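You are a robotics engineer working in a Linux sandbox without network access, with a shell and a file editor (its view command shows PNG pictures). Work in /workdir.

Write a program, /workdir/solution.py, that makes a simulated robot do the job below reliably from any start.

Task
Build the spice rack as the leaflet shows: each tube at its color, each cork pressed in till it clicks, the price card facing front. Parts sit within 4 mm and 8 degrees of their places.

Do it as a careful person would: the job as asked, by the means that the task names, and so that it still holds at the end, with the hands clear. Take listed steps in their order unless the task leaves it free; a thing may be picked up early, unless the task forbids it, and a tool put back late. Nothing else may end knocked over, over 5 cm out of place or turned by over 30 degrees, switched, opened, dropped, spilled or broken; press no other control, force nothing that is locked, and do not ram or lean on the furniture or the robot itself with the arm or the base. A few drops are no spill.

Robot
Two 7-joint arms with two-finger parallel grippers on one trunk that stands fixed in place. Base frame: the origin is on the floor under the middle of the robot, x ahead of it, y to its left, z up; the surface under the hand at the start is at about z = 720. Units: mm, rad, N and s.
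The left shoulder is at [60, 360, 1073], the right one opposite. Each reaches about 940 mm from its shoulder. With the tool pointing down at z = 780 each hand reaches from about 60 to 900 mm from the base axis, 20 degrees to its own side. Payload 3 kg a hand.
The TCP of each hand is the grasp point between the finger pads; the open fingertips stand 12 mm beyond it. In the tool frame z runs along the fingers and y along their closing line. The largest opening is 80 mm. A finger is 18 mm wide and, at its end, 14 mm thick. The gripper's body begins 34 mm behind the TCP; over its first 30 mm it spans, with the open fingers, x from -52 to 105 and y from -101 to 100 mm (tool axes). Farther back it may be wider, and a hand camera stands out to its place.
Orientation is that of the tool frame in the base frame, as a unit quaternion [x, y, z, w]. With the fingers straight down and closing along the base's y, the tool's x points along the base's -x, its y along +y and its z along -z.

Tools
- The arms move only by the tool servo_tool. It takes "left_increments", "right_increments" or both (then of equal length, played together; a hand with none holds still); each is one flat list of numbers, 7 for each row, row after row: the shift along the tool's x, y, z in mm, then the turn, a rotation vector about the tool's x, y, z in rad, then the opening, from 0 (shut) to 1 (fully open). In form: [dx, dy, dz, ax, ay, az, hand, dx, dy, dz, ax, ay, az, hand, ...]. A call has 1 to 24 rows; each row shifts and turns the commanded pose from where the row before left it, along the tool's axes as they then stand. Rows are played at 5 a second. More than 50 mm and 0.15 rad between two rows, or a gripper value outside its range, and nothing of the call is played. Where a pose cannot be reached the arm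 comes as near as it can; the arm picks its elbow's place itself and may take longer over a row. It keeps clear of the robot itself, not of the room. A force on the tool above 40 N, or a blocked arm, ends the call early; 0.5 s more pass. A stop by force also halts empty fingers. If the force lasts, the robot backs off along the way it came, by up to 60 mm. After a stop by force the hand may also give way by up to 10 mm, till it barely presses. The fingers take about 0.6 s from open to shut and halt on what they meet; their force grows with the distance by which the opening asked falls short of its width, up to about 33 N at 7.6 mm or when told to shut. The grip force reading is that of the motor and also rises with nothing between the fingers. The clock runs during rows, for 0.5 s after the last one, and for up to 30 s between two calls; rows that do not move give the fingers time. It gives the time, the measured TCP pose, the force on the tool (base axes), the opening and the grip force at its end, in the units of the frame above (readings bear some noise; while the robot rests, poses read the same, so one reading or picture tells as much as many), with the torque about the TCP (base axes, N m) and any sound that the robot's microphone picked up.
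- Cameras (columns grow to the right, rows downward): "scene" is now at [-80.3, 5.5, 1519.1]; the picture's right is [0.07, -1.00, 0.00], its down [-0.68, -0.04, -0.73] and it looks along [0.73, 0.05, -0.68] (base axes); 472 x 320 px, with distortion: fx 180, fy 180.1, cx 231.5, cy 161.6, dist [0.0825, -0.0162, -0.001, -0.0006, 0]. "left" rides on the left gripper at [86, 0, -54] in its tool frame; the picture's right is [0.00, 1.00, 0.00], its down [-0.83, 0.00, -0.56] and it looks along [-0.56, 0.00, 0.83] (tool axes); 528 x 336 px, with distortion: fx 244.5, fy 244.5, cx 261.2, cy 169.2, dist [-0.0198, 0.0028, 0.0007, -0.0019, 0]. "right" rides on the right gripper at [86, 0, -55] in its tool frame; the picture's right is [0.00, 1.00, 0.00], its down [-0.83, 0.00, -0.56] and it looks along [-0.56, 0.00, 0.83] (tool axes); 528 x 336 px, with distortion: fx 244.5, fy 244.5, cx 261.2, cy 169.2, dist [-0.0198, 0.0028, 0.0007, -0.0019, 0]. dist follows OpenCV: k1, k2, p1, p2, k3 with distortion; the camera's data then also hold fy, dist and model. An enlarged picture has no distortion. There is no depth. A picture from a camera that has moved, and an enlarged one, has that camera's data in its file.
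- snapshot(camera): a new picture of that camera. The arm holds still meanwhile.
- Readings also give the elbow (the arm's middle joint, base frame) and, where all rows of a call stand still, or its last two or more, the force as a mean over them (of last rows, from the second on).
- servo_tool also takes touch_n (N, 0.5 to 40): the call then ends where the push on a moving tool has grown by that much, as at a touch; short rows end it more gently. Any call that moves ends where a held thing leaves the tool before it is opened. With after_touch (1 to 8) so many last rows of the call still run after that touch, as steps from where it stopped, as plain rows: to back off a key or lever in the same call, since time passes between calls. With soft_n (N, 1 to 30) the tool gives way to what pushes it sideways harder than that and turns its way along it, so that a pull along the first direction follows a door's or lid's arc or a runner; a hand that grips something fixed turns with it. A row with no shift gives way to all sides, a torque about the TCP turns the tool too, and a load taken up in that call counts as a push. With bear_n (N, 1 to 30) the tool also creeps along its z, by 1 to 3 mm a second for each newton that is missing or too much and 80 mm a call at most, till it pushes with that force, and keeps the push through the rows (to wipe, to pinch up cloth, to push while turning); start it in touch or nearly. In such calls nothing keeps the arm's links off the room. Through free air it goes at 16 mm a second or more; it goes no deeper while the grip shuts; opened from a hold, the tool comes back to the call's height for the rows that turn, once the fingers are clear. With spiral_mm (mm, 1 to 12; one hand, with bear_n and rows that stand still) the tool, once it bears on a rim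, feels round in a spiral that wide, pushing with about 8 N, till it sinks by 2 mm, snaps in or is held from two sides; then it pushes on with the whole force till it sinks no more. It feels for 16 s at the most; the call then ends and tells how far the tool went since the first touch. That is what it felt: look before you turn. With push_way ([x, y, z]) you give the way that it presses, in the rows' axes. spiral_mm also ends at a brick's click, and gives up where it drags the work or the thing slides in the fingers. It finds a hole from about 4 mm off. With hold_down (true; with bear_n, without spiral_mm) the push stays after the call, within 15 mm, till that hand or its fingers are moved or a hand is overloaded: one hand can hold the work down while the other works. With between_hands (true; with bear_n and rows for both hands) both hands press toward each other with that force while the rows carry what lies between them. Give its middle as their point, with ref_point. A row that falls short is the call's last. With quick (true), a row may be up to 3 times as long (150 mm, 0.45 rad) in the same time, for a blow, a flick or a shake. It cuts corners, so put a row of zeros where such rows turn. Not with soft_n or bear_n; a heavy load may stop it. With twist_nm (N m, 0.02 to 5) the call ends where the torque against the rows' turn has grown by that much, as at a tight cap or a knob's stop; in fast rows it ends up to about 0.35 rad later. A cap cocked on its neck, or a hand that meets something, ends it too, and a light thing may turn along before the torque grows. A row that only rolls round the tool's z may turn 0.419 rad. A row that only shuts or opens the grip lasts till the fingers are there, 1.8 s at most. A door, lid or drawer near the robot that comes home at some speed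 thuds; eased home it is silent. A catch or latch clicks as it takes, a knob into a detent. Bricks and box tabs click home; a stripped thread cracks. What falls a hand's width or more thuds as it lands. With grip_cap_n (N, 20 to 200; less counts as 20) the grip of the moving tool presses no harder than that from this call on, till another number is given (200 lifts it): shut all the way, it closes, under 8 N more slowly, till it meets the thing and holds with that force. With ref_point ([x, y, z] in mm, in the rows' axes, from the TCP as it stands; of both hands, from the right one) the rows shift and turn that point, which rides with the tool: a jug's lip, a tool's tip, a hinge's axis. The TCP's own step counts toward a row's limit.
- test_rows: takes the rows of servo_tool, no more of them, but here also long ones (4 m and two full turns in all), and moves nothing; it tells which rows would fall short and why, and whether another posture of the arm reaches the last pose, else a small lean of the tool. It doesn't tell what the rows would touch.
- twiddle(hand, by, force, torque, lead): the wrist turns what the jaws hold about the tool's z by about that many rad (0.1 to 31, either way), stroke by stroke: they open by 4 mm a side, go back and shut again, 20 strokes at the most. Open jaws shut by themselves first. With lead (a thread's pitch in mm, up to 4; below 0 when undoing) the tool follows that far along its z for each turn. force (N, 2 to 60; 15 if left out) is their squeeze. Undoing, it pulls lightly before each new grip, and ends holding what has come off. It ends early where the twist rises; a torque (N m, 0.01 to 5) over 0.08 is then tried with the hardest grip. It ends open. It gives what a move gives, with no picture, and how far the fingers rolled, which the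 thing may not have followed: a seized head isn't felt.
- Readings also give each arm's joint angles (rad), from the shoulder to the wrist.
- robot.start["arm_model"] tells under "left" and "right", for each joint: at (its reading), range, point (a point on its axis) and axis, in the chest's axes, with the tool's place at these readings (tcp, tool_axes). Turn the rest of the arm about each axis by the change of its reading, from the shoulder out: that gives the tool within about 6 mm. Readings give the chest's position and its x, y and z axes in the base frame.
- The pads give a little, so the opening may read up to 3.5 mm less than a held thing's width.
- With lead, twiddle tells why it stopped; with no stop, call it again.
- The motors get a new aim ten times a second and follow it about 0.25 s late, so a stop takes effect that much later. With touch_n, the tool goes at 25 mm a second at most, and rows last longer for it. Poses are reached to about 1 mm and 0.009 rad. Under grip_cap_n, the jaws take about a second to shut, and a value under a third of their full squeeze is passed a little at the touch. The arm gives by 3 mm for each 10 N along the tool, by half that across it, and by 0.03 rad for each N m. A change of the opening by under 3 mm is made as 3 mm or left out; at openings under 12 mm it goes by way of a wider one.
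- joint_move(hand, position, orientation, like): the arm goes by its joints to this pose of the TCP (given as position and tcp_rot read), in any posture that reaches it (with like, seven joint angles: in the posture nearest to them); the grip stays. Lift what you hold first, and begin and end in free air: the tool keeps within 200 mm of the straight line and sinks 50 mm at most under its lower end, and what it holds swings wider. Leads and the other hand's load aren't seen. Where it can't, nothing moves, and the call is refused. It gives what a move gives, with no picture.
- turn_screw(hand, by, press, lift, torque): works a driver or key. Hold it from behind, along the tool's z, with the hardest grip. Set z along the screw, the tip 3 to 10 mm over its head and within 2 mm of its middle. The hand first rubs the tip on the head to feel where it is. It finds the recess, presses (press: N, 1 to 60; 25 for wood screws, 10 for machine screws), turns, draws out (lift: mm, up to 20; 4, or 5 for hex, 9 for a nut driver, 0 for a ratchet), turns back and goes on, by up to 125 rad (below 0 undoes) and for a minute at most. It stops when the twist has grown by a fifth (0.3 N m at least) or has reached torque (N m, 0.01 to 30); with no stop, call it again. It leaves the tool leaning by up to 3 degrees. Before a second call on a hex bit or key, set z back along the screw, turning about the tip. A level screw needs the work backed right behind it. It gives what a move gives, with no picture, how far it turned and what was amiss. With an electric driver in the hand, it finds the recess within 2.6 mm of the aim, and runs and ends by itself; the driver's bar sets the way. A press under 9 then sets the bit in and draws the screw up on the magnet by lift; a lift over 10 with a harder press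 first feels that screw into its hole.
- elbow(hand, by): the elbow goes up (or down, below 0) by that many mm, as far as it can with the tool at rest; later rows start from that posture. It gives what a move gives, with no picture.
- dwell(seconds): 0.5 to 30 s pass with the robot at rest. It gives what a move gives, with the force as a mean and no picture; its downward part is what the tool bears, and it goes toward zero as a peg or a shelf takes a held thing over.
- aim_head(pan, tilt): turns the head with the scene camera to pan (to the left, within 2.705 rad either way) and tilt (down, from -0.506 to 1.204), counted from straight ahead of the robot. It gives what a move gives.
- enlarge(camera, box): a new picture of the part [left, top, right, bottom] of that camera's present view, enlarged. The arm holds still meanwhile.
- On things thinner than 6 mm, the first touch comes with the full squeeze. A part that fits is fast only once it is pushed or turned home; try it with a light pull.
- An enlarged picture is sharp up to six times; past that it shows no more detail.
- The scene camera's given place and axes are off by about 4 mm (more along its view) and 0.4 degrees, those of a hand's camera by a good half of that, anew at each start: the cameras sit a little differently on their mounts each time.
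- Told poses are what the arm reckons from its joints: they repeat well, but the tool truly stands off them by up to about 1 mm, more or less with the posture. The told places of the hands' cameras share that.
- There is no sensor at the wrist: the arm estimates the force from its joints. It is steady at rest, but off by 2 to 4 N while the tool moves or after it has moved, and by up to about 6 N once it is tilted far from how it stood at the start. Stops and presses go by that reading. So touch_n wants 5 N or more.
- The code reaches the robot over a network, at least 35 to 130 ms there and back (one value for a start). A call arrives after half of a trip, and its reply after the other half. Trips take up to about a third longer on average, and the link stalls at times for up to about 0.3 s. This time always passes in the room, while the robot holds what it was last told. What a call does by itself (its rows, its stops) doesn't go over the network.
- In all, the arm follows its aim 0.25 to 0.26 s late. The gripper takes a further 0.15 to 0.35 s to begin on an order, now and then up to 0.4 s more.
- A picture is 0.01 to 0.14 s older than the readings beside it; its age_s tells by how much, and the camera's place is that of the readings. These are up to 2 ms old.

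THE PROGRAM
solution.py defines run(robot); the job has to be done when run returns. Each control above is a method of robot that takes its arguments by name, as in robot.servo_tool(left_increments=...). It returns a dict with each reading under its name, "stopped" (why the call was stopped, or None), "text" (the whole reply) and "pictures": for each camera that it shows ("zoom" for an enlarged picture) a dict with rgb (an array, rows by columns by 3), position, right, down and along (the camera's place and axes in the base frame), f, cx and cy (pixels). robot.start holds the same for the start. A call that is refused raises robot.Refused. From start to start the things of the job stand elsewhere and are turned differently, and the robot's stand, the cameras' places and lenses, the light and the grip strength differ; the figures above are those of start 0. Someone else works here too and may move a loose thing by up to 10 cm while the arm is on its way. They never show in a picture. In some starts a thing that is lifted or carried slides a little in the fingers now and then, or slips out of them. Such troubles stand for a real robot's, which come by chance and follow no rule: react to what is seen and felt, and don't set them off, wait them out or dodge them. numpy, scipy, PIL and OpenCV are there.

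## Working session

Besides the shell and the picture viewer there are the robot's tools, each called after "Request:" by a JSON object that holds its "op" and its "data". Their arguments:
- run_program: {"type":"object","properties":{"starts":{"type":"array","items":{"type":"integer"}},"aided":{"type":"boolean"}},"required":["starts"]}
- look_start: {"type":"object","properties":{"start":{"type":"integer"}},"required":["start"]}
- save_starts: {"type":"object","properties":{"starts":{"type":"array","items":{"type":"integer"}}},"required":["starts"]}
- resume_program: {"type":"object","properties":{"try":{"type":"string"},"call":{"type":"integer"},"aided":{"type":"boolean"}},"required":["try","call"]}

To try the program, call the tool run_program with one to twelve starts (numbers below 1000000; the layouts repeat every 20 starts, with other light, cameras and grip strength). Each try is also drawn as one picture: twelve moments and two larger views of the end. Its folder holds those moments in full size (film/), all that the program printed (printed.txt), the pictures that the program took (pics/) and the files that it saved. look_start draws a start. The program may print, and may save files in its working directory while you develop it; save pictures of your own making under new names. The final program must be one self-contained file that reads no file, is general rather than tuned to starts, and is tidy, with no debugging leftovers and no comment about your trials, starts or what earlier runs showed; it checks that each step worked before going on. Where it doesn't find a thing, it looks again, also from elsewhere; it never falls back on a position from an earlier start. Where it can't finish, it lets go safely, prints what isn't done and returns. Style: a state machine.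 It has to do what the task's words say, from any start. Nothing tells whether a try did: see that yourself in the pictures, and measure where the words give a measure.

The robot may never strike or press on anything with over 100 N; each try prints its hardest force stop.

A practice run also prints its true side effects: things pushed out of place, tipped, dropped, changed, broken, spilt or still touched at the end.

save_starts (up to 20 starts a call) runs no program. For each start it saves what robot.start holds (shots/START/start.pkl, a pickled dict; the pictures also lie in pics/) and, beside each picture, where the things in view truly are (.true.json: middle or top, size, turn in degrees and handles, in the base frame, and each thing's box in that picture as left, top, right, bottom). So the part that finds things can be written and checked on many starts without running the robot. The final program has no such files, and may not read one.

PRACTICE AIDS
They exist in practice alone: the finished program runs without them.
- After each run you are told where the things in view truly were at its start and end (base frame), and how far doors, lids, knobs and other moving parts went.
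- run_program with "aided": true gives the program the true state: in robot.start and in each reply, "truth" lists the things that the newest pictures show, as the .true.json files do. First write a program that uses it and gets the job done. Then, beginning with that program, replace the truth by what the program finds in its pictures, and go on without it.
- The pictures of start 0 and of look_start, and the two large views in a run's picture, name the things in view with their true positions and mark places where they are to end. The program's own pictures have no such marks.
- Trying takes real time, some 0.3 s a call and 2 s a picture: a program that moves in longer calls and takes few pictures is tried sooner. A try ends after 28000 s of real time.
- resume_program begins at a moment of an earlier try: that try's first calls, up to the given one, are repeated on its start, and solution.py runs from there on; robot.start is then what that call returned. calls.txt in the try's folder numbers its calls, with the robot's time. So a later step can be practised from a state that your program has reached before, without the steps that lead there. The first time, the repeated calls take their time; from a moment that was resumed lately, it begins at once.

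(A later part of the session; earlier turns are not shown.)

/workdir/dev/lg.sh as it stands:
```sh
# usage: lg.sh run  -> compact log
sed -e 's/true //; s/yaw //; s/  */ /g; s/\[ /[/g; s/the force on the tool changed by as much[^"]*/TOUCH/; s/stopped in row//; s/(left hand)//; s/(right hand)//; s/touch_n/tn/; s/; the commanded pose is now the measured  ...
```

```bash
cd /workdir && sh dev/lg.sh 023_start15 | grep -v "^  fit" | cut -c1-210 | grep -v "^    #" | tail -n 150
```

```text
 fit162 CORK v[161, 162] s=0.74/0.99 at [745.9 -154.4 742.6] d [-0.2 -0.2 -4.9] [0. 0. 0.] 0.5s
 verify OK
== cork left -> [832. 92.4 835.7] call 572 t989
 fit163 CORK v[163] s=0.71/1.00 at [746.1 -153.8 742.8] d [-0.1 0.6 0.2] [0. 0. 0.] [746.0, -154.0, 744.0] 113.0 tilt 0 err [0.1 0.2 -1.2] 0.2s
 fit164 CORK v[164, 165] s=0.61/0.82 at [823.9 102.7 874.5] d [2.9 0.3 -2.3] [0. -0. 0.] [823.0, 104.0, 872.0] 84.0 tilt 0 err [0.9 -1.3 2.5] 0.5s
 fit165 CORK v[164, 165] s=0.62/0.82 at [824. 102.6 874.4] d [2.6 0.4 -2.3] [0. 1.4 0. ] [823.0, 104.0, 872.0] 84.0 tilt 0 err [1. -1.4 2.4] 0.2s
 RACK moved 7.3 to [815.5 74.8 736.7] 
 hold [-3.9 0.3 11.7] pitch 30.0 -> CARRY
 fit167 CORK v[167, 168] s=0.60/0.83 at [818.7 104. 871. ] d [0.4 0.2 -0.1] [0. 0. 0.] [818.0, 105.0, 869.0] 85.0 tilt 0 err [0.7 -1. 2. ] 0.5s
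 fit168 CORK v[167, 168] s=0.60/0.83 at [818.7 103.9 870.9] d [0.1 0.2 -0.1] [0. 1.5 0. ] [818.0, 105.0, 869.0] 85.0 tilt 0 err [0.7 -1.1 1.9] 0.2s
 RACK moved 6.2 to [819.1 74.9 736.7] 
 hold [-3.6 0.5 11.6] pitch 30.0 -> CARRY
 fit170 CORK v[170, 171] s=0.61/0.83 at [822.7 104.5 870.3] d [-0.1 0.1 0.1] [0. 0. 0.] [822.0, 106.0, 868.0] 84.0 tilt 1 err [0.7 -1.5 2.3] 0.6s
 fit171 CORK v[170, 171] s=0.61/0.82 at [822.7 104.5 870.1] d [-0.5 0. 0.2] [0. 1.6 0. ] [822.0, 106.0, 868.0] 84.0 tilt 1 err [0.7 -1.5 2.1] 0.3s
 fit173 TUBE v[170, 171] s=0.40/0.98 at [827.9 87.5 785.6] d [-3.2 -4.4 1.9] [-0. -0. 0.] [822.0, 106.0, 868.0] 84.0 tilt 1 err [5.9 -18.5 -82.4] 0.6s
 hold [-3.7 0.6 11.8] pitch 30.0 -> INSERT
 #600 t1032 l {'tn': 7.0} [827.3, 90.2, 861.3] F[0.1, -0.3, 2.2] gap 23.2 [" 4 : TOUCH"]
 insert -> CARRY short 14.5 clicked False [828.0, 89.0, 848.0] 84.0 tilt 0 err [0.3 -1.1 2.3]
 fit174 CORK v[173, 174] s=0.55/0.83 at [819. 99.9 871.2] d [0.4 0.1 -0.8] [0. 0. 0.] [819.0, 101.0, 868.0] 85.0 tilt 0 err [-0. -1.1 3.2] 0.5s
 fit175 CORK v[173, 174] s=0.54/0.83 at [819. 99.9 871.2] d [0.5 0.1 -0.8] [0. -0.1 0. ] [819.0, 101.0, 868.0] 85.0 tilt 0 err [-0. -1.1 3.2] 0.2s
 fit177 TUBE v[173, 174] s=0.40/0.99 at [825.7 88.6 783.7] d [-5.5 -3.4 -0. ] [-0. -0. 0.] [819.0, 101.0, 868.0] 85.0 tilt 0 err [6.7 -12.4 -84.3] 0.5s
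 hold [-3.2 0.7 11. ] pitch 30.0 -> INSERT
 #611 t1045 l {'tn': 7.0} [826.2, 90.0, 852.6] F[-0.6, -0.8, 1.1] gap 23.2 [" 7 : TOUCH"]
 insert -> CARRY short 14.6 clicked False [826.0, 90.0, 847.0] 85.0 tilt 0 err [-0. -1.3 3.4]
 fit178 CORK v[176, 177] s=0.60/0.83 at [816.6 101.2 869.5] d [-0.3 0. 0.6] [0. -0. 0.] [816.0, 102.0, 867.0] 85.0 tilt 0 err [0.6 -0.8 2.5] 0.5s
 fit179 CORK v[176, 177] s=0.57/0.83 at [816.6 101.1 869.4] d [-0.5 -0. 0.7] [0. 1.2 0. ] [816.0, 102.0, 867.0] 85.0 tilt 0 err [0.6 -0.9 2.4] 0.2s
 fit181 TUBE v[176, 177] s=0.36/1.00 at [826. 88.5 783.7] d [-5.1 -3.4 -0. ] [-0. -0. 0.] [816.0, 102.0, 867.0] 85.0 tilt 0 err [10. -13.5 -83.3] 0.4s
 hold [-3.5 0.7 11.6] pitch 30.0 -> INSERT
 #622 t1057 l {'tn': 7.0} [825.2, 92.2, 861.1] F[2.2, -1.7, 1.0] gap 23.2 [" 4 : TOUCH"]
 insert -> CARRY short 14.7 clicked False [826.0, 91.0, 848.0] 85.0 tilt 1 err [0.1 -1.6 2.4]
 fit182 CORK v[179, 180] s=0.60/0.82 at [817.4 101.1 870.5] d [-0.1 -0. -0.1] [0. -0. 0.] [817.0, 102.0, 868.0] 85.0 tilt 1 err [0.4 -0.9 2.5] 0.6s
 fit183 CORK v[179, 180] s=0.59/0.82 at [817.4 101.1 870.5] d [-0.1 -0. -0.1] [0. 0.4 0. ] [817.0, 102.0, 868.0] 85.0 tilt 1 err [0.4 -0.9 2.5] 0.2s
 fit185 TUBE v[179, 180] s=0.31/0.99 at [827.2 87.5 783.5] d [-4. -4.4 -0.2] [-0. -0. 0.] [817.0, 102.0, 868.0] 85.0 tilt 1 err [10.2 -14.5 -84.5] 0.4s
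 hold [-3.6 0.7 11.5] pitch 30.0 -> CARRY
 fit186 CORK v[182, 183] s=0.63/0.98 at [744.8 -153. 774.5] d [-2.4 -0.2 1.8] [0. 0. 0.] [745.0, -153.0, 775.0] 109.0 tilt 1 err [-0.2 -0. -0.5] 0.4s
 fit187 CORK v[182, 183] s=0.64/0.97 at [746.3 -154. 780. ] d [4.7 -0.1 -0.8] [0. -14.8 -0. ] [745.0, -153.0, 775.0] 109.0 tilt 1 err [1.3 -1. 5. ] 0.2s
 hold [-6. 0.5 13.3] pitch 30.0 -> INSERT
 insert -> RELEASE short 1.0 clicked False [747.0, -155.0, 744.0] 109.0 tilt 0 err [0.3 0.2 -0.2]
 fit188 CORK v[184, 185] s=0.78/0.99 at [747.5 -155.2 746. ] d [1.9 -0.6 -1.8] [0. 0. 0.] 0.5s
 verify OK
== cork right -> [827.2 87.5 835.7] call 639 t1076
 fit189 CORK v[186] s=0.66/1.00 at [747.5 -155. 745.9] d [0.1 0.2 -0. ] [0. 0. -0.] [747.0, -155.0, 744.0] 109.0 tilt 0 err [0.5 0. 1.9] 0.3s
 fit190 CORK v[187, 188] s=0.54/0.98 at [816.1 75.8 867.7] d [-2.3 -0. 2.3] [-0. -0. -0.] [816.0, 77.0, 869.0] 108.0 tilt 0 err [0.1 -1.2 -1.3] 0.5s
 fit191 CORK v[187, 188] s=0.55/0.98 at [815.7 75.4 867.8] d [-2. -0.1 2.2] [-0. -3.1 -0. ] [816.0, 77.0, 869.0] 108.0 tilt 0 err [-0.3 -1.6 -1.2] 0.2s
 RACK moved 9.2 to [812.6 71. 736.7] 
 hold [-9.2 -0. 15.6] pitch 36.0 -> CARRY
 fit193 CORK v[190, 191] s=0.64/0.98 at [810.3 73. 871.4] d [0.5 -0.1 -0.8] [0. 0. 0.] [810.0, 74.0, 872.0] 107.0 tilt 0 err [0.3 -1. -0.6] 0.5s
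 fit194 CORK v[190, 191] s=0.64/0.98 at [810.2 72.9 871.4] d [0.7 -0.1 -0.8] [-0. -0.8 -0. ] [810.0, 74.0, 872.0] 107.0 tilt 0 err [0.2 -1.1 -0.6] 0.3s
 RACK moved 3.4 to [813.9 69.8 736.7] 
 fit196 TUBE v[190, 191] s=0.54/1.00 at [826.3 87.6 783.5] d [0.3 0.8 -0.2] [-0. -0. 0.] [810.0, 74.0, 872.0] 107.0 tilt 0 err [16.3 13.6 -88.5] 0.4s
 hold [-8.7 -0.1 14.8] pitch 36.0 -> INSERT
 #663 t1116 r {'tn': 7.0} [826.2, 87.1, 854.8] F[1.6, 0.3, 1.9] gap 22.8 [" 7 : TOUCH"]
 insert -> PRESS short 2.0 clicked False [827.0, 89.0, 838.0] 108.0 tilt 0 err [0.4 -0.6 -0.3]
 #664 t1119 r {'tn': 22} [828.1, 86.9, 850.1] F[1.0, -0.4, 2.8] gap 23.2 ['heard: snap', " 14 : TOUCH"]
 press -> RELEASE short -2.7 clicked True [829.0, 89.0, 837.0] 105.0 tilt 2 err [0.5 -0.7 -4. ]
 fit197 CORK v[193, 194] s=0.46/0.99 at [826.5 87.2 835.7] d [0.2 -0.3 -5. ] [-0. -0. 0.] 0.4s
 verify OK
== cork right -> [825.9 52.8 835.7] call 668 t1122
 fit198 CORK v[195] s=0.69/1.00 at [812.5 -259.4 743.6] d [0.1 -0.4 0. ] [0. 0. 0.] [747.0, -259.0, 744.0] 90.0 tilt 0 err [65.5 -0.4 -0.4] 0.2s
 fit199 CORK v[196, 197] s=0.48/0.99 at [817.1 40.3 870.1] d [-0.4 -0. 0.3] [-0. -0. -0.] [826.0, 88.0, 837.0] 105.0 tilt 1 err [-8.9 -47.7 33.1] 0.6s
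 fit200 CORK v[196, 197] s=0.50/0.98 at [817. 40.2 870.9] d [1.5 -0.1 0.5] [0. -7.2 0. ] [826.0, 88.0, 837.0] 105.0 tilt 1 err [-9. -47.8 33.9] 0.2s
 fit202 TUBE v[196, 197] s=0.43/0.68 at [826.3 53.5 783.3] d [0.4 0.7 -0.4] [-0. -0. 0.] [826.0, 88.0, 837.0] 105.0 tilt 1 err [0.3 -34.5 -53.7] 0.5s
 hold [-7. -0. 13.8] pitch 30.0 -> INSERT
 #687 t1150 r {'tn': 7.0} [826.6, 53.5, 852.6] F[1.8, -0.9, 2.0] gap 23.2 [" 7 : TOUCH"]
 insert -> PRESS short 1.5 clicked False [826.0, 88.0, 837.0] 105.0 tilt 1 err [1.1 -33.8 0.2]
 #688 t1153 r {'tn': 22} [827.4, 52.9, 850.3] F[2.5, 0.5, 1.8] gap 23.2 ['heard: snap', " 11 : TOUCH"]
 press -> RELEASE short -0.8 clicked True [826.0, 88.0, 837.0] 105.0 tilt 0 err [1.9 -34.3 -2.1]
 fit203 CORK v[199, 200] s=0.41/0.99 at [827.2 53.4 836. ] d [1. -0.1 -4.7] [-0. -0. 0.] 0.5s
 verify OK
== cork right -> [825.9 18.8 835.7] call 692 t1156
 fit204 CORK v[201] s=0.70/0.99 at [747.6 -259.5 743.6] d [0.1 -0.2 0. ] [0. 0. -0.] [747.0, -259.0, 744.0] 90.0 tilt 0 err [0.6 -0.5 -0.4] 0.3s
 fit205 CORK v[202, 203] s=0.55/0.99 at [816.5 6.7 869.3] d [-1.1 -0. 0.6] [-0. 0. -0.] [816.0, 8.0, 871.0] 137.0 tilt 0 err [0.5 -1.3 -1.7] 0.7s
 fit206 CORK v[202, 203] s=0.55/0.99 at [816.5 6.8 869.3] d [-1.1 -0. 0.6] [-0. 0.2 -0. ] [816.0, 8.0, 871.0] 137.0 tilt 0 err [0.5 -1.2 -1.7] 0.3s
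 fit208 TUBE v[202, 203] s=0.44/0.98 at [826.4 19.7 783.4] d [0.6 0.9 -0.3] [-0. -0. 0.] [826.0, 88.0, 837.0] 105.0 tilt 0 err [0.4 -68.3 -53.6] 0.5s
 hold [-6.9 -0. 14.6] pitch 30.0 -> INSERT
 #708 t1182 r {'tn': 7.0} [826.8, 18.1, 852.9] F[1.0, 1.6, 1.1] gap 23.2 [" 7 : TOUCH"]
 insert -> PRESS short 1.1 clicked False [827.0, 20.0, 838.0] 137.0 tilt 0 err [0.5 -0.8 -1.2]
 #709 t1185 r {'tn': 22} [827.3, 17.8, 848.9] F[2.2, 0.0, 1.6] gap 23.2 ['heard: snap', " 12 : TOUCH"]
 press -> RELEASE short -2.9 clicked True [827.0, 20.0, 837.0] 136.0 tilt 2 err [1.1 -1.1 -4.2]
 fit209 CORK v[205, 206] s=0.45/0.99 at [826.6 19. 835.7] d [0.2 -0.7 -5. ] [-0. -0. 0.] 0.5s
 verify OK
== cork right -> [825.8 -15.2 835.7] call 713 t1188
 fit210 CORK v[207] s=0.67/1.00 at [812.3 -311.3 743.5] d [-0.2 -0. 0. ] [0. 0. -0.] [747.0, -311.0, 744.0] 90.0 tilt 0 err [65.3 -0.3 -0.5] 0.2s
 fit211 CORK v[208, 209] s=0.62/0.86 at [816.6 -28. 869.5] d [-0.7 -0.1 0.7] [-0. -0. -0.] [826.0, 20.0, 837.0] 136.0 tilt 1 err [-9.4 -48. 32.5] 0.5s
 fit212 CORK v[208, 209] s=0.62/0.87 at [816.6 -28.1 869.6] d [-0.6 -0.1 0.6] [-0. -0.8 -0. ] [826.0, 20.0, 837.0] 136.0 tilt 1 err [-9.4 -48.1 32.6] 0.2s
 fit214 TUBE v[208, 209] s=0.53/0.88 at [826.2 -14.1 782.8] d [0.4 1.1 -0.9] [-0. -0. 0.] [826.0, 20.0, 837.0] 136.0 tilt 1 err [0.2 -34.1 -54.2] 0.5s
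 hold [-6.5 -0.1 14.6] pitch 30.0 -> INSERT
 #728 t1213 r {'tn': 7.0} [825.6, -15.2, 852.9] F[0.2, 1.2, 1.4] gap 23.2 [" 7 : TOUCH"]
 insert -> PRESS short 1.3 clicked False [826.0, 20.0, 837.0] 135.0 tilt 1 err [0.5 -33.8 0. ]
 #729 t1216 r {'tn': 22} [826.1, -15.3, 849.6] F[-0.9, 2.3, 0.1] gap 23.2 ['heard: snap', " 11 : TOUCH"]
 press -> RELEASE short -2.0 clicked True [826.0, 20.0, 837.0] 135.0 tilt 1 err [1.1 -33.8 -3.3]
 fit215 CORK v[211, 212] s=0.45/0.99 at [826.4 -14.2 835.4] d [0.2 -0.1 -5.3] [-0. -0. 0.] 0.5s
 verify OK
== cork right -> [825.7 -49.2 835.7] call 733 t1219
 fit216 CORK v[213] s=0.69/0.99 at [747.4 -311.4 743.5] d [-0.1 -0.2 0. ] [0. 0. 0.] [747.0, -311.0, 744.0] 90.0 tilt 0 err [0.4 -0.4 -0.5] 0.2s
 fit217 CORK v[214, 215] s=0.63/0.89 at [817. -61.9 869.6] d [-1. -0.1 0.8] [-0. -0. -0.] [817.0, -61.0, 871.0] 141.0 tilt 0 err [-0. -0.9 -1.4] 0.5s
 fit218 CORK v[214, 215] s=0.63/0.89 at [817. -61.9 869.6] d [-1. -0.1 0.8] [-0. -0.2 -0. ] [817.0, -61.0, 871.0] 141.0 tilt 0 err [-0. -0.9 -1.4] 0.2s
 fit220 TUBE v[214, 215] s=0.43/0.46 at [825.9 -48.4 783.4] d [0.2 0.8 -0.3] [-0. -0. 0.] [826.0, 20.0, 837.0] 135.0 tilt 1 err [-0.1 -68.4 -53.6] 0.5s
 hold [-7.1 -0.1 14.8] pitch 30.0 -> INSERT
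 #751 t1247 r {'tn': 7.0} [825.2, -49.6, 853.1] F[0.9, -0.1, 1.9] gap 23.2 [" 7 : TOUCH"]
 insert -> PRESS short 1.0 clicked False [826.0, -48.0, 838.0] 140.0 tilt 0 err [-0.1 -0.5 -1.3]
 #752 t1250 r {'tn': 22} [825.7, -49.8, 849.3] F[1.9, 1.0, 0.4] gap 23.2 ['heard: snap', " 12 : TOUCH"]
 press -> RELEASE short -2.8 clicked True [826.0, -47.0, 837.0] 138.0 tilt 1 err [0.5 -1.6 -4.1]
 fit221 CORK v[217, 218] s=0.41/0.99 at [825.8 -48.7 835.4] d [-0.1 -0.3 -5.3] [-0. -0. 0.] 0.5s
 verify OK
== card right -> [784. 69.9 758.7] call 756 t1253
 fit222 CARD v[219] s=0.87/1.00 at [667.6 -175.4 754.9] d [-0.2 2.3 0. ] [0. 0. 0.5] [667.0, -175.0, 754.0] -90.0 tilt 0 err [0.6 -0.4 0.9] 0.3s
 fit223 CARD v[220, 221] s=0.89/0.66 at [783.7 69.6 794. ] d [-1.1 -0. 0.8] [-0. 0. 0.1] [783.0, 70.0, 795.0] -90.0 tilt 0 err [0.7 -0.4 -1. ] 0.6s
 fit224 CARD v[220, 221] s=0.88/0.66 at [783.7 69.7 794.2] d [-0.9 -0.1 0.7] [-0. -0.6 0.1] [783.0, 70.0, 795.0] -90.0 tilt 0 err [0.7 -0.3 -0.8] 0.3s
 hold [-10.2 -0. 13.3] pitch 45.0 -> INSERT
 #774 t1281 r {'tn': 7.0} [781.4, 70.8, 776.1] F[1.4, 2.1, 2.1] gap 59.7 [" 7 : TOUCH"]
 insert -> RELEASE short 0.7 clicked False [783.0, 72.0, 760.0] -90.0 tilt 0 err [0.6 -1.1 -0.5]
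 fit226 CARD v[223, 224] s=0.74/0.59 at [783.8 70.4 759.6] d [-0.1 0.5 -4.1] [0.2 0.6 -0.4] 0.5s
 verify OK
 fit227 CORK v[225, 226] s=0.44/0.82 at [822.9 113.2 840.4] d [1.6 -2.7 -0.4] [-0. -0. 0.] 0.5s
 fit228 CORK v[225, 226] s=0.39/0.82 at [823.5 147.4 840.2] d [1.7 -2.5 -0.6] [-0. -0. 0.] 0.2s
 fit229 CORK v[225, 226] s=0.41/0.98 at [826.4 51.7 836.2] d [0.2 -1.8 -4.5] [-0. -0. 0.] 0.3s
 fit230 CORK v[225, 226] s=0.51/0.88 at [827.7 188.7 839.7] d [2.2 2.3 -1. ] [-0. -0. 0.] 0.2s
 fit231 CORK v[225, 226] s=0.40/0.98 at [826.1 17.9 836.2] d [-0.3 -1.8 -4.5] [-0. -0. 0.] 0.2s
 fit232 CORK v[225, 226] s=0.43/0.99 at [826.7 85.8 838.8] d [0.3 -1.7 -1.9] [-0. -0. 0.] 0.2s
 fit233 CORK v[225, 226] s=0.42/0.97 at [826.3 -14.4 838.8] d [0.1 -0.3 -2. ] [-0. -0. 0.] 0.2s
 fit234 CORK v[225, 226] s=0.46/0.96 at [826.2 -48.8 838.7] d [0.3 -0.4 -2. ] [-0. -0. 0.] 0.2s
 fit235 CARD v[225, 226] s=0.75/0.65 at [784.3 69.1 759.7] d [0.4 -0.8 -4. ] [0.1 -0.4 -0.4] 0.2s
 inspect -> CHOOSE call 782
== cork left -> [825.5 186.4 835.7] call 782 t1292
 fit236 CORK v[227] s=0.34/1.00 at [826.9 190.6 839.7] d [-1.2 1.7 -0. ] [-0. -0. -0.] [826.0, 191.0, 837.0] 64.0 tilt 0 err [0.9 -0.4 2.7] 0.2s
 #786 t1304 l {'tn': 10} [825.8, 191.0, 863.4] F[0.4, -0.3, 4.9] gap 39.9 [" 10 : TOUCH"]
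 TROUBLE grasp the fingers met something at the cork call 786
 recover -> CHOOSE call 788
== cork left -> [825.5 186.4 835.7] call 788 t1307
 fit237 CORK v[228] s=0.31/0.99 at [827.1 190.5 839.7] d [0.2 -0. -0. ] [-0. -0. -0.] [826.0, 191.0, 837.0] 64.0 tilt 0 err [1.1 -0.5 2.7] 0.2s
 #792 t1313 l {'tn': 10} [825.1, 190.4, 863.9] F[-0.4, 0.3, 2.6] gap 40.3 [" 10 : TOUCH"]
 TROUBLE grasp the fingers met something at the cork call 792
 recover -> CHOOSE call 794
== cork left -> [825.5 186.4 835.7] call 794 t1316
 fit238 CORK v[229] s=0.33/0.99 at [827.1 190.4 839.7] d [0. -0. 0.] [-0. -0. 0.] [826.0, 191.0, 837.0] 64.0 tilt 0 err [1.1 -0.6 2.7] 0.2s
 #798 t1322 l {'tn': 10} [826.5, 190.9, 863.9] F[0.7, 0.0, 2.8] gap 39.9 [" 10 : TOUCH"]
 TROUBLE grasp the fingers met something at the cork call 798
 recover -> CHOOSE call 800
== cork left -> [825.5 186.4 835.7] call 800 t1326
 fit239 CORK v[230] s=0.32/0.99 at [827.1 190.8 839.6] d [-0.1 0.4 -0. ] [-0. -0. 0.] [826.0, 191.0, 837.0] 64.0 tilt 0 err [1.1 -0.2 2.6] 0.2s
 #804 t1331 l {'tn': 10} [825.9, 190.1, 864.1] F[0.6, -1.6, 3.5] gap 39.9 [" 10 : TOUCH"]
 TROUBLE grasp the fingers met something at the cork call 804
 recover -> CHOOSE call 806
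== cork left -> [825.5 186.4 835.7] call 806 t1334
 fit240 CORK v[231] s=0.31/0.99 at [827.2 190.8 839.6] d [0.1 -0. -0. ] [0. -0. 0.] [826.0, 191.0, 837.0] 64.0 tilt 0 err [1.2 -0.2 2.6] 0.2s
 #810 t1340 l {'tn': 10} [826.3, 191.2, 863.9] F[0.1, -1.0, 2.6] gap 39.9 [" 10 : TOUCH"]
 TROUBLE grasp the fingers met something at the cork call 810
 recover -> CHOOSE call 812
end 1348.8 calls 813
```

```bash
cd /workdir && sh dev/lg.sh 023_start14 | cut -c1-250 | grep -n -B14 -A30 "left the tool" | grep -v "fit.*TUBE" | head -90; cat runs/023_start14/printed.txt | head -20
```

```text
160- fit106 CORK v[109] s=0.70/0.99 at [812.1 -206.4 744.2] d [-0.3 -0.4 0.1] [0. 0. -0.] [747.0, -259.0, 744.0] 90.0 tilt 0 err [65.1 52.6 0.2] 0.2s
161- fit107 CORK v[110, 111] s=0.58/0.98 at [813.5 75.4 873.7] d [1.4 0.2 -0.2] [-0. 0. -0.] [823.0, 122.0, 837.0] 46.0 tilt 0 err [-9.5 -46.6 36.7] 0.5s
162- fit108 CORK v[110, 111] s=0.55/0.98 at [813.4 75.4 873.5] d [0.8 0.2 -0.4] [-0. 2.3 -0. ] [823.0, 122.0, 837.0] 46.0 tilt 0 err [-9.6 -46.6 36.5] 0.2s
163- RACK moved 3.3 to [812.1 70.3 738.1] 
165- hold [-6.4 0.2 13.7] pitch 36.0 -> INSERT
166- #414 t660 r {'tn': 7.0} [822.5, 84.6, 854.7] F[-0.5, 0.9, 2.2] gap 23.0 [" 7 : TOUCH"]
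167- insert -> PRESS short 2.7 clicked False [823.0, 122.0, 837.0] 46.0 tilt 0 err [1.4 -35.1 2.9]
168- #415 t664 r {'tn': 22} [824.0, 84.9, 850.1] F[-2.2, 0.0, 1.9] gap 23.1 ['heard: snap', " 13 : TOUCH"]
169- press -> RELEASE short -1.8 clicked True [823.0, 122.0, 837.0] 46.0 tilt 0 err [3.1 -34.7 -1.7]
170- fit111 CORK v[113, 114] s=0.47/0.99 at [824.8 87.9 838.4] d [1.9 1. -3.7] [0. -0. 0.] 0.6s
171- verify OK
172-== cork right -> [824.1 53.4 837.2] call 419 t667
173- fit112 CORK v[115] s=0.69/0.97 at [747.1 -258. 744.2] d [0. 0. 0.1] [0. 0. -0.] [747.0, -259.0, 744.0] 90.0 tilt 0 err [0.1 1. 0.2] 0.3s
174: #428 t681 r {} [745.1, -258.7, 899.3] F[-2.1, -0.1, -0.1] gap 0.0 [' 4 : the held thing left the tool']
175: TROUBLE carry  4 : the held thing left the tool call 428
176- recover -> CHOOSE call 430
177-== cork right -> [824.1 53.4 837.2] call 430 t684
178- fit113 CORK v[116] s=0.69/0.99 at [812.3 -258.2 744.2] d [0. -0.1 0.1] [0. 0. -0.] [747.0, -260.0, 744.0] 88.0 tilt 0 err [65.3 1.8 0.2] 0.3s
179- fit114 CORK v[117, 118] s=0.57/0.99 at [815.1 41.5 873.9] d [1.6 0.1 -1.1] [-0. -0. -0.] [824.0, 122.0, 837.0] 46.0 tilt 1 err [-8.9 -80.5 36.9] 0.6s
180- fit115 CORK v[117, 118] s=0.56/0.99 at [815.2 41.7 873.9] d [1.5 0.1 -1.1] [-0. 1.4 -0. ] [824.0, 122.0, 837.0] 46.0 tilt 1 err [-8.8 -80.3 36.9] 0.2s
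182- hold [-5.2 0.1 12.8] pitch 30.0 -> INSERT
183- #445 t705 r {'tn': 7.0} [823.1, 52.9, 853.6] F[-2.2, 1.1, 4.3] gap 23.1 [" 7 : TOUCH"]
184- insert -> PRESS short 2.8 clicked False [824.0, 122.0, 837.0] 46.0 tilt 1 err [0.3 -67.6 2.9]
185- #446 t708 r {'tn': 22} [825.4, 52.8, 849.7] F[-2.4, -0.8, 4.9] gap 23.1 ['heard: snap', " 13 : TOUCH"]
186- press -> RELEASE short -1.1 clicked True [824.0, 122.0, 837.0] 46.0 tilt 1 err [2.8 -67.5 -0.9]
187- fit118 CORK v[120, 121] s=0.46/0.99 at [824.9 53.7 838.3] d [1.2 -0.1 -3.9] [0. -0. 0.] 0.5s
188- verify OK
189-== cork right -> [824.2 19.4 837.2] call 450 t711
190- fit119 CORK v[122] s=0.70/0.97 at [747.1 -310.4 744.1] d [0. -0.3 0. ] [0. 0. 0.] [747.0, -311.0, 744.0] 90.0 tilt 0 err [0.1 0.6 0.1] 0.3s
191- fit120 CORK v[123, 124] s=0.58/0.98 at [816.1 7.9 873.2] d [1.6 0.1 -0.8] [-0. -0. -0.] [816.0, 7.0, 872.0] 141.0 tilt 0 err [0.1 0.9 1.2] 0.6s
192- fit121 CORK v[123, 124] s=0.58/0.98 at [816.2 8. 873.2] d [1.4 0.1 -0.8] [-0. 1.3 -0. ] [816.0, 7.0, 872.0] 141.0 tilt 0 err [0.2 1. 1.2] 0.2s
194- hold [-4.9 0.1 13.1] pitch 30.0 -> INSERT
195- #465 t735 r {'tn': 7.0} [823.1, 18.7, 853.9] F[-2.4, 0.9, 3.1] gap 23.1 [" 7 : TOUCH"]
196- insert -> PRESS short 2.9 clicked False [824.0, 20.0, 838.0] 141.0 tilt 0 err [0.6 0.6 2.1]
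197- #466 t738 r {'tn': 22} [825.4, 19.2, 849.7] F[-0.3, -0.8, 1.6] gap 23.1 ['heard: snap', " 12 : TOUCH"]
198- press -> RELEASE short -1.2 clicked True [826.0, 20.0, 838.0] 131.0 tilt 1 err [1.1 1.2 -2.1]
199- fit124 CORK v[126, 127] s=0.46/0.99 at [824.9 19.7 838.4] d [1.1 -0.5 -3.8] [0. -0. 0.] 0.6s
200- verify OK
201-== cork right -> [824.3 -14.6 837.2] call 470 t741
202- fit125 CORK v[128] s=0.68/0.98 at [812.2 -310.3 744.2] d [0. -0.1 0.1] [0. 0. 0.] [747.0, -260.0, 744.0] 88.0 tilt 0 err [65.2 -50.3 0.2] 0.3s
203- fit126 CORK v[129, 130] s=0.60/0.99 at [816.6 -26.2 872.7] d [1.2 0.1 -0.2] [-0. 0. -0.] [824.0, 19.0, 837.0] 131.0 tilt 0 err [-7.4 -45.2 35.7] 0.5s
204- fit127 CORK v[129, 130] s=0.61/0.98 at [816.6 -26.3 872.8] d [1.3 0.1 -0.2] [-0. -0.4 -0. ] [824.0, 19.0, 837.0] 131.0 tilt 0 err [-7.4 -45.3 35.8] 0.2s
carry: stopped in row 4 (right hand): the held thing left the tool; the commanded pose is now the measured one
the rack is built
```

```bash
cd /workdir && python3 dev/sm.py 018 022 023 -a 2>/dev/null | cut -c1-160 | head -150
```

```text
018_start10

endl y-83 #29: h(-3,19,40) in-0.4 
endl y221 #48: h(-5,21,12) in0.8 
raill y69 #67: h(-2,3,25) in0.2 
yellowl y188 #88: h(-16,38,30) in0.5 
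redl y154 #112: h(-18,39,30) in-0.5 
greenl y120 #134: h(-18,38,30) in0.0 
creaml y86 #157: h(-18,38,30) in-0.7 
brownl y52 #177: h(-18,38,30) spiral[0.3,0.7,-0.8] in-0.4 
pinkl y18 #201: h(-18,38,30) in0.2 
blackl y-16 #224: h(-18,39,30) in0.2 
purplel y-50 #244: h(-18,38,30) in-0.9 
corkl y188 #267: h(-6,14,30) in1.7 click 
corkr y-156 #287: h(-7,14,30) in-0.5 
corkl y155 #309: h(-5,12,36) in2.3 click 
corkr y-156 #331: h(-7,15,30) in0.6 
corkl y121 #351: h(-4,12,30) in2.2 click 
corkr y86 #373: h(-7,13,36) in1.8 click 
corkr y52 #394: h(-7,14,30) spiral[1.1,-0.8,-0.9] MISS30.1 h(-7,14,30) spiral[0.0,0.6,-0.1] MISS29.6 h(-7,14,30) spiral[0.2,0.0,-0.2] MISS30.1 h(-7,14,30)CARRY 
corkr y52 #447: h(-6,12,30) spiral[0.2,-0.6,-0.1] MISS29.3 h(-6,12,30) spiral[-2.1,-0.4,-0.1] MISS30.0 h(-6,12,30) spiral[0.2,0.8,0.0] MISS30.5 h(-6,13,30)CARRY
corkr y52 #495: h(-6,13,30) spiral[0.0,-1.1,-0.1] MISS29.4 h(-6,13,30) spiral[1.1,-0.3,0.0] MISS29.5 h(-6,12,30) spiral[0.6,-0.1,0.0] MISS29.9 h(-6,12,30)CARRY 
corkr y52 #545: h(-6,14,30) spiral[-2.3,-3.3,-0.1] MISS30.3 h(-6,14,30) spiral[-0.6,-0.3,-0.1] MISS30.7 h(-6,14,30) spiral[0.9,-1.1,0.1] MISS30.2 h(-6,14,30)CAR
corkr y52 #598: h(-6,13,30) spiral[-0.2,-0.3,-0.2] MISS29.2 h(-6,13,30) spiral[0.2,0.8,0.0] MISS29.3 h(-6,13,30) spiral[0.0,-0.3,-0.1] MISS30.2 h(-6,13,30)CARRY
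corkr y52 #645: h(-6,12,30) spiral[-0.1,0.1,0.0] MISS30.0 h(-6,12,30) spiral[-0.7,0.2,0.0] MISS30.1 h(-6,12,30) spiral[0.1,0.4,0.0] MISS29.9 h(-7,13,30)CARRY h(
018_start9

endl y-82 #30: h(-1,17,40) in1.6 
endl y222 #50: h(-7,21,12) in0.5 
raill y70 #69: h(-1,5,25) in-0.2 
yellowl y189 #88: h(-20,38,30) in-0.9 
redl y155 #109: h(-19,39,30) in-1.0 
greenl y121 #132: h(-19,38,30) in2.2 
creaml y87 #155: h(-19,41,30) in4.3 
brownl y53 #178: h(-18,37,30) in1.5 
pinkl y19 #200: h(-17,38,30) in1.3 
blackl y-15 #221: h(-17,37,30) in1.6 
purplel y-49 #241: h(-20,43,27) in-4.1 
corkl y187 #264: h(-6,15,30) in1.4 click 
corkr y-155 #286: h(-7,14,30) in-1.0 
corkl y156 #305: h(-5,14,30) in2.0 click 
corkr y-155 #328: h(-6,14,30) in-0.2 
corkl y120 #347: h(-5,14,30) in2.3 click 
corkr y86 #372: h(-8,15,36) in1.2 click 
corkr y53 #395: h(-6,14,30) in1.0 click 
corkr y18 #415: h(-7,14,30) in0.4 click 
corkr y-15 #434: h(-6,14,30) in0.8 click 
corkr y-49 #453: h(-7,15,30) spiral[0.7,0.2,-0.2] in0.3 click 
cardr y70 #476: h(-11,15,45) in-0.0 end 846.6 calls 498
022_start10

endl y-82 #29: h(-4,17,40) spiral[-0.1,-0.2,-9.5] in1.2 
endl y222 #52: h(-8,23,12) spiral[-4.0,0.4,-10.9] in0.0 
raill y70 #75: h(-3,4,25) in0.0 
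yellowl y190 #95: h(-19,38,30) in-0.9 
redl y156 #120: h(-20,38,30) in-1.1 
greenl y122 #144: h(-18,38,30) in0.8 
creaml y88 #168: h(-20,39,30) in-1.1 
brownl y54 #192: h(-20,39,30) in-1.2 
pinkl y20 #213: h(-20,39,30) in-0.8 
blackl y-14 #237: h(-20,39,30) in-0.9 
purplel y-48 #258: h(-19,38,30) in0.2 
corkl y190 #279: h(-6,14,30) in1.4 click 
corkr y-154 #302: h(-6,13,30) in1.3 
corkl y156 #324: h(-6,14,30) MISS14.9 h(-7,14,30) in1.5 click 
corkr y-155 #359: h(-6,13,30) in-0.4 
corkl y122 #382: h(-8,13,36) in1.7 click 
corkr y88 #405: h(-8,14,36) in1.6 click 
corkr y54 #427: h(-6,13,30) in1.8 click 
corkr y20 #449: h(-6,14,30) in1.4 click 
corkr y-14 #469: h(-6,14,30) in1.6 click 
corkr y-48 #489: h(-6,13,30) in1.4 click 
cardr y71 #512: h(-9,13,45) in0.2 end 850.0 calls 537
023_start11

endl y-81 #30: h(-1,16,42) spiral[-1.7,0.4,-9.6] in2.2 
endl y223 #52: h(-8,20,12) spiral[-0.7,0.1,-9.7] in1.2 
raill y71 #73: h(-2,3,25) in0.5 
yellowl y190 #95: h(-18,36,30) in0.2 
redl y156 #120: h(-18,37,30) in-0.3 
greenl y122 #141: h(-18,37,30) in-0.2 
creaml y88 #162: h(-18,38,30) in-0.4 
brownl y54 #185: h(-18,37,30) in-1.1 
pinkl y20 #209: h(-19,37,31) spiral[-0.2,0.7,-0.9] in-1.0 
blackl y-14 #234: h(-18,38,30) in-1.2 
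purplel y-48 #256: h(-18,37,30) in-0.5 
corkl y190 #277: h(-8,14,30) in1.7 click 
corkr y-155 #297: h(-5,13,30) in1.0 
corkl y156 #316: h(-9,15,36) in2.1 click 
corkr y-156 #341: h(-6,14,30) in-0.4 
corkl y122 #361: h(-7,14,36) in2.1 click 
corkr y88 #387: h(-9,14,36) in1.9 click 
corkr y54 #412: h(-5,14,30) in2.3 click 
corkr y20 #433: h(-6,14,30) in1.7 click 
corkr y-14 #453: h(-6,14,30) in1.8 click 
corkr y-48 #476: h(-7,15,30) in1.6 click 
cardr y71 #496: h(-8,13,45) in1.4 end 834.7 calls 519
023_start12

endl y-82 #29: h(-2,19,40) in-0.1 
endl y222 #47: h(-7,22,12) in0.6 
raill y70 #67: h(-1,4,25) in-0.0 
yellowl y189 #90: h(-19,38,30) in-1.1 
redl y155 #112: h(-18,37,30) in0.6 
greenl y121 #136: h(-19,39,30) in-0.8 
creaml y87 #160: h(-19,40,30) in-1.3 
brownl y53 #182: h(-20,39,30) in-1.5 
pinkl y19 #203: h(-27,52,30) in-1.4 
blackl y-15 #227: h(-18,39,30) in-1.0 
purplel y-49 #250: h(-18,38,30) in0.6 
corkl y189 #274: h(-6,14,30) in1.2 click 
corkr y-155 #294: h(-5,13,30) in1.7 
corkl y155 #313: h(-8,16,30) in1.6 click 
corkr y-156 #337: h(-5,13,30) in-1.1 
corkl y121 #359: h(-9,15,36) in0.8 click 
corkr y87 #385: h(-8,14,36) in1.6 click 
corkr y53 #410: h(-6,14,30) in1.8 click 
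corkr y19 #430: h(-6,14,30) in1.6 click 
corkr y-15 #450: h(-5,13,30) in1.7 click 
corkr y-49 #470: h(-6,14,30) in1.7 click 
cardr y70 #490: h(-9,13,45) in0.9 end 798.7 calls 515
023_start13
search -> CHOOSE call 50 search -> CHOOSE call 72 search -> CHOOSE call 90 search -> CHOOSE call 108 search -> CHOOSE call 126 search -> CHOOSE call 148 end 329
023_start14

endl y-82 #30: h(-4,16,40) in0.4 
endl y222 #51: h(-9,22,12) spiral[-3.0,-0.5,-10.8] in-0.5 
raill y70 #72: h(-2,4,25) in-0.7 
yellowl y190 #95: h(-20,38,30) in-2.0 
redl y156 #117: h(-20,38,30) in-1.8 
greenl y122 #141: RACK3.0 h(-20,39,30) in-1.8 
creaml y87 #163: h(-21,38,30) in-1.6 
brownl y53 #187: h(-20,39,30) in-2.1 
pinkl y19 #211: h(-20,38,30) in-1.8 
blackl y-15 #232: h(-20,39,30) in-1.9 
purplel y-49 #256: h(-28,54,30) in-2.4 
corkl y189 #280: h(-9,14,36) in0.6 click 
corkr y-155 #302: h(-5,13,30) in1.5 
corkl y155 #324: h(-8,14,36) in1.6 click 
corkr y-156 #349: h(-5,13,30) in-0.6 
corkl y121 #371: h(-10,15,36) in1.7 click 
corkr y87 #396: RACK3.3 h(-6,14,36) in2.7 click 
corkr y53 #419: TROUBLE carry stopped in row 4 (right hand): the held thing left the tool; the commanded pose is now the measu 
corkr y53 #430: h(-5,13,30) in2.8 click 
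corkr y19 #450: h(-5,13,30) in2.9 click 
corkr y-15 #470: h(-5,13,30) in2.4 click search -> CHOOSE call 513 
corkr y-49 #513: h(-6,13,30) in2.0 click 
cardr y70 #535: h(-8,13,45) in0.8 end 884.7 calls 561
023_start15
```

```bash
cd /workdir && for r in 022_start10 023_start11 023_start14 023_start15; do echo $r; grep ^base runs/$r/log.txt; sh dev/lg.sh $r | awk '/^== rail/{exit} /^==/{p=1} p' | cut -c1-200 | grep -v verify; done
```

```text
022_start10
base (array([812.5,  70.6, 737.6]), [0.02, 0.01, -0.08]) [[86.8, -0.6, -55.8], [85.1, 1.0, -55.7]]
== end left -> [824.3 -81.5 771.5] call 29 t49
 fit25 END v[15] s=0.78/0.96 at [672.5 305.9 767. ] d [0.1 0.2 0.1] [0. 0. -1.] [672.0, 305.0, 767.0] -90.0 tilt 0 err [0.5 0.9 0. ] 0.2s
 fit26 END v[16, 17] s=0.68/0.84 at [822.6 -81.4 806.4] d [-0.8 0.1 -1.1] [0. -0. 0.] [823.0, -81.0, 806.0] -90.0 tilt 0 err [-0.4 -0.4 0.4] 0.6s
 fit27 END v[16, 17] s=0.72/0.85 at [822.8 -81.4 805.8] d [-0.3 0.1 -0.4] [0. -2. 0.] [823.0, -81.0, 806.0] -90.0 tilt 0 err [-0.2 -0.4 -0.2] 0.4s
 hold [-3.6 0.1 17.1] pitch 40.0 -> INSERT
 #47 t98 l {'tn': 7.0} [816.1, -81.3, 798.1] F[1.7, 0.4, -1.3] gap 11.5 [" 5 : TOUCH"]
 #48 t101 l {'spiral_mm': 4, 'bear_n': 8} [815.8, -82.0, 788.1] F[0.9, 0.4, -0.6] gap 11.5 ['the left: [-0.1, -0.2, -9.5]', ' 2 : it sank and bears again, or is held from two sides']
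 insert -> RELEASE short 1.2 clicked False [825.0, -82.0, 772.0] -90.0 tilt 0 err [-1. 0. 0.7]
 fit29 END v[19, 20] s=0.61/0.86 at [824.8 -80.2 771.1] d [0.5 1.2 -5.4] [1.9 0.3 0.4] 0.7s
== end left -> [824.8 222.5 771.6] call 52 t104
 fit30 END v[21] s=0.80/0.94 at [672.3 375.7 766.8] d [-0.3 -0.3 -0.2] [0. 0. 0.4] [672.0, 375.0, 767.0] -90.0 tilt 0 err [0.3 0.7 -0.2] 0.3s
 fit31 END v[22, 23] s=0.68/0.78 at [823.8 222.2 807.3] d [-1.6 0.1 -0.3] [0. 0. -0.] [825.0, 222.0, 808.0] -90.0 tilt 0 err [-1.2 0.2 -0.7] 0.6s
 fit32 END v[22, 23] s=0.67/0.78 at [823.8 222.2 807.2] d [-1.3 0.1 -0.1] [0. -0.7 0. ] [825.0, 222.0, 808.0] -90.0 tilt 0 err [-1.2 0.2 -0.8] 0.5s
 hold [-8. 0. 22.8] pitch 12.0 -> INSERT
 #70 t130 l {'tn': 7.0} [828.4, 222.7, 806.8] F[0.2, 1.7, 1.2] gap 11.5 [" 4 : TOUCH"]
 #71 t135 l {'spiral_mm': 4, 'bear_n': 8} [825.0, 222.9, 795.6] F[0.5, 1.5, 0.0] gap 11.5 ['the left: [-4.0, 0.4, -10.9]', ' 2 : it sank and bears again, or is held from two sides']
 insert -> RELEASE short 0.0 clicked False [823.0, 223.0, 772.0] -90.0 tilt 0 err [-1. -0.1 -0.4]
 fit34 END v[25, 26] s=0.65/0.88 at [822. 223.2 771.7] d [-2.7 0.6 -4.9] [-0.2 -0.1 0.4] 0.5s
023_start11
base (array([812.2,  71. , 737.2]), [-0.05, 0.01, 0.03]) [[84.4, 0.8, -53.4], [85.6, -1.8, -55.3]]
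== end left -> [824.2 -80.9 771.3] call 30 t49
 fit25 END v[15] s=0.79/0.95 at [671.8 306.6 765.1] d [-0.1 0.3 0.1] [0. 0. -0.9] [672.0, 305.0, 767.0] -90.0 tilt 0 err [-0.2 1.6 -1.9] 0.3s
 fit26 END v[16, 17] s=0.68/0.96 at [824.3 -81.4 809.1] d [1.1 0. -1.7] [0. -0. 0.1] [824.0, -81.0, 809.0] -90.0 tilt 0 err [0.3 -0.4 0.1] 0.5s
 fit27 END v[16, 17] s=0.73/0.96 at [823.6 -81.4 809.7] d [1.5 0.1 -2.5] [0. -1.7 0. ] [824.0, -81.0, 809.0] -90.0 tilt 0 err [-0.4 -0.4 0.7] 0.3s
 hold [-1.4 0.1 16. ] pitch 41.7 -> INSERT
 #47 t98 l {'tn': 7.0} [815.7, -80.9, 796.4] F[3.4, -0.7, -0.2] gap 11.4 [" 5 : TOUCH"]
 #48 t102 l {'spiral_mm': 4, 'bear_n': 8} [813.2, -80.7, 786.5] F[0.8, 0.5, 1.0] gap 11.4 ['the left: [-1.7, 0.4, -9.6]', ' 2 : it sank and bears again, or is held from two sides']
 insert -> RELEASE short 2.2 clicked False [823.0, -81.0, 773.0] -90.0 tilt 1 err [-0.3 0.2 0.5]
 fit29 END v[19, 20] s=0.59/0.89 at [823.5 -80.2 771.7] d [-0.7 0.8 -4.6] [1.2 0.7 0.1] 0.5s
== end left -> [824.1 223.1 771. ] call 52 t105
 fit30 END v[21] s=0.83/0.97 at [671.2 376.1 764.9] d [-0.4 -0.4 -0.1] [0. 0. 0.3] [672.0, 375.0, 767.0] -90.0 tilt 0 err [-0.8 1.1 -2.1] 0.3s
 fit31 END v[22, 23] s=0.66/0.84 at [824.3 223.1 809.6] d [-0.1 0.1 -2.7] [-0. -0. 0.] [825.0, 222.0, 809.0] -90.0 tilt 0 err [-0.7 1.1 0.6] 0.4s
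 fit32 END v[22, 23] s=0.66/0.85 at [824.2 223.1 809.6] d [-0.1 0.1 -2.6] [-0. -0.3 0. ] [825.0, 222.0, 809.0] -90.0 tilt 0 err [-0.8 1.1 0.6] 0.4s
 hold [-7.7 0.1 20. ] pitch 12.0 -> INSERT
 #68 t129 l {'tn': 7.0} [827.1, 223.4, 803.3] F[0.6, 0.5, 1.2] gap 11.4 [" 5 : TOUCH"]
 #69 t132 l {'spiral_mm': 4, 'bear_n': 8} [826.3, 223.4, 793.4] F[0.4, 0.6, 2.5] gap 11.4 ['the left: [-0.7, 0.1, -9.7]', ' 2 : it sank and bears again, or is held from two sides']
 insert -> RELEASE short 1.2 clicked False [824.0, 223.0, 772.0] -90.0 tilt 0 err [-1.1 0.3 0.2]
 fit34 END v[25, 26] s=0.59/0.89 at [823.1 223.1 772.3] d [-0.9 0.1 -3.7] [-0. 0.2 -0.1] 0.5s
023_start14
base (array([811.6,  70.4, 738.1]), [-0.02, 0.01, 0.06]) [[85.3, 0.4, -53.2], [85.6, -1.1, -52.1]]
== end left -> [823.8 -81.5 772.2] call 30 t51
 fit25 END v[15] s=0.80/0.98 at [671.7 304.7 766.5] d [0.6 -0.3 -0. ] [0. 0. -0.9] [672.0, 305.0, 767.0] -90.0 tilt 0 err [-0.3 -0.3 -0.5] 0.2s
 fit26 END v[16, 17] s=0.69/0.79 at [822. -81.1 809. ] d [-0.5 0.3 -2.1] [0. 0. 0.1] [824.0, -81.0, 808.0] -90.0 tilt 0 err [-2. -0.1 1. ] 0.6s
 fit27 END v[16, 17] s=0.73/0.82 at [822.4 -81.1 808.7] d [0.3 0.3 -1.5] [0. -2.2 0. ] [824.0, -81.0, 808.0] -90.0 tilt 0 err [-1.6 -0.1 0.7] 0.3s
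 hold [-3.6 0.3 16.4] pitch 40.0 -> INSERT
 #47 t99 l {'tn': 7.0} [814.9, -82.1, 787.5] F[-2.7, -0.2, -0.5] gap 11.6 [" 7 : TOUCH"]
 insert -> RELEASE short 0.4 clicked False [825.0, -82.0, 772.0] -90.0 tilt 0 err [-2.3 -0.4 0.6]
 fit29 END v[19, 20] s=0.56/0.83 at [822.4 -80.7 771.4] d [-1.4 0.8 -5.8] [1.2 0.3 0.9] 0.6s
== end left -> [823.5 222.5 772.1] call 51 t102
 fit30 END v[21] s=0.81/0.99 at [671.7 374.8 766.3] d [0.2 -0.2 -0.2] [0. 0. 0.6] [672.0, 375.0, 767.0] -90.0 tilt 0 err [-0.3 -0.2 -0.7] 0.2s
 fit31 END v[22, 23] s=0.66/0.89 at [821.2 222.1 808.9] d [-2.3 0.3 -1.4] [0. 0. 0.] [824.0, 222.0, 809.0] -90.0 tilt 0 err [-2.8 0.1 -0.1] 0.6s
 fit32 END v[22, 23] s=0.68/0.88 at [821.1 222.1 808.8] d [-2.1 0.3 -1.3] [0. -0.6 0. ] [824.0, 222.0, 809.0] -90.0 tilt 0 err [-2.9 0.1 -0.2] 0.4s
 hold [-9.2 0.3 21.7] pitch 12.0 -> INSERT
 #67 t126 l {'tn': 7.0} [828.4, 222.5, 805.8] F[0.4, 0.1, -1.4] gap 11.6 [" 5 : TOUCH"]
 #68 t130 l {'spiral_mm': 4, 'bear_n': 8} [825.1, 222.1, 794.7] F[-0.4, -0.1, -1.1] gap 11.6 ['the left: [-3.0, -0.5, -10.8]', ' 2 : it sank and bears again, or is held from two sides']
 insert -> RELEASE short -0.5 clicked False [823.0, 222.0, 772.0] -90.0 tilt 0 err [-2.5 -0.3 -0.4]
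 fit34 END v[25, 26] s=0.62/0.87 at [820.5 221.4 771.3] d [-3. -1.1 -5.8] [0. 0.5 -0.1] 0.5s
023_start15
base (array([812.4,  69.8, 736.7]), [0.01, 0.01, -0.0]) [[89.2, 1.5, -56.3], [84.6, -1.2, -53.7]]
== end left -> [824.4 -82.2 770.7] call 31 t54
 fit25 END v[15] s=0.77/0.93 at [672.2 305. 765.8] d [-0.5 -0.6 0.1] [0. 0. -1.1] [672.0, 305.0, 767.0] -90.0 tilt 0 err [0.2 0. -1.2] 0.2s
 fit26 END v[16, 17] s=0.72/0.80 at [825.2 -82.5 807.9] d [2. 0.5 -0.6] [0. -0. -0.] [824.0, -83.0, 808.0] -90.0 tilt 0 err [1.2 0.5 -0.1] 0.6s
 fit27 END v[16, 17] s=0.73/0.81 at [826.4 -82.4 807.1] d [1.4 0.4 0.6] [-0. 3.1 0. ] [824.0, -83.0, 808.0] -90.0 tilt 0 err [2.4 0.6 -0.9] 0.4s
 hold [-0.9 0.5 18.3] pitch 40.0 -> INSERT
 #47 t103 l {'tn': 7.0} [813.7, -82.1, 787.2] F[-0.4, -0.1, 0.2] gap 11.8 [" 7 : TOUCH"]
 insert -> RELEASE short 1.9 clicked False [823.0, -83.0, 772.0] -90.0 tilt 0 err [1.8 0.4 0.6]
 fit29 END v[19, 20] s=0.62/0.86 at [824.4 -82.6 771.5] d [-0. -0.4 -4.2] [-0. 0.1 0.5] 0.6s
== end left -> [824.4 221.8 770.8] call 51 t106
 fit30 END v[21] s=0.81/0.83 at [671.7 375. 765.7] d [-0.5 -0.4 -0.1] [0. 0. 0.5] [672.0, 375.0, 767.0] -90.0 tilt 0 err [-0.3 0. -1.3] 0.3s
 fit31 END v[22, 23] s=0.70/0.85 at [826.2 221.3 808.2] d [1.6 0.5 -0.8] [0. 0. -0.] [825.0, 221.0, 808.0] -90.0 tilt 0 err [1.2 0.3 0.2] 0.5s
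 fit32 END v[22, 23] s=0.70/0.87 at [826.3 221.3 807.9] d [1.7 0.4 -0.5] [-0. -0.2 -0. ] [825.0, 221.0, 808.0] -90.0 tilt 0 err [1.3 0.3 -0.1] 0.4s
 hold [-5.1 0.4 22. ] pitch 12.0 -> INSERT
 #67 t131 l {'tn': 7.0} [824.9, 222.3, 794.4] F[-0.4, -0.8, 2.0] gap 11.8 [" 7 : TOUCH"]
 insert -> RELEASE short 1.1 clicked False [824.0, 222.0, 772.0] -90.0 tilt 0 err [0.5 -0.2 -0.2]
 fit34 END v[25, 26] s=0.66/0.85 at [824. 221.5 773.5] d [-0.4 -0.2 -2.2] [-0.4 -0.3 1. ] 0.4s
```

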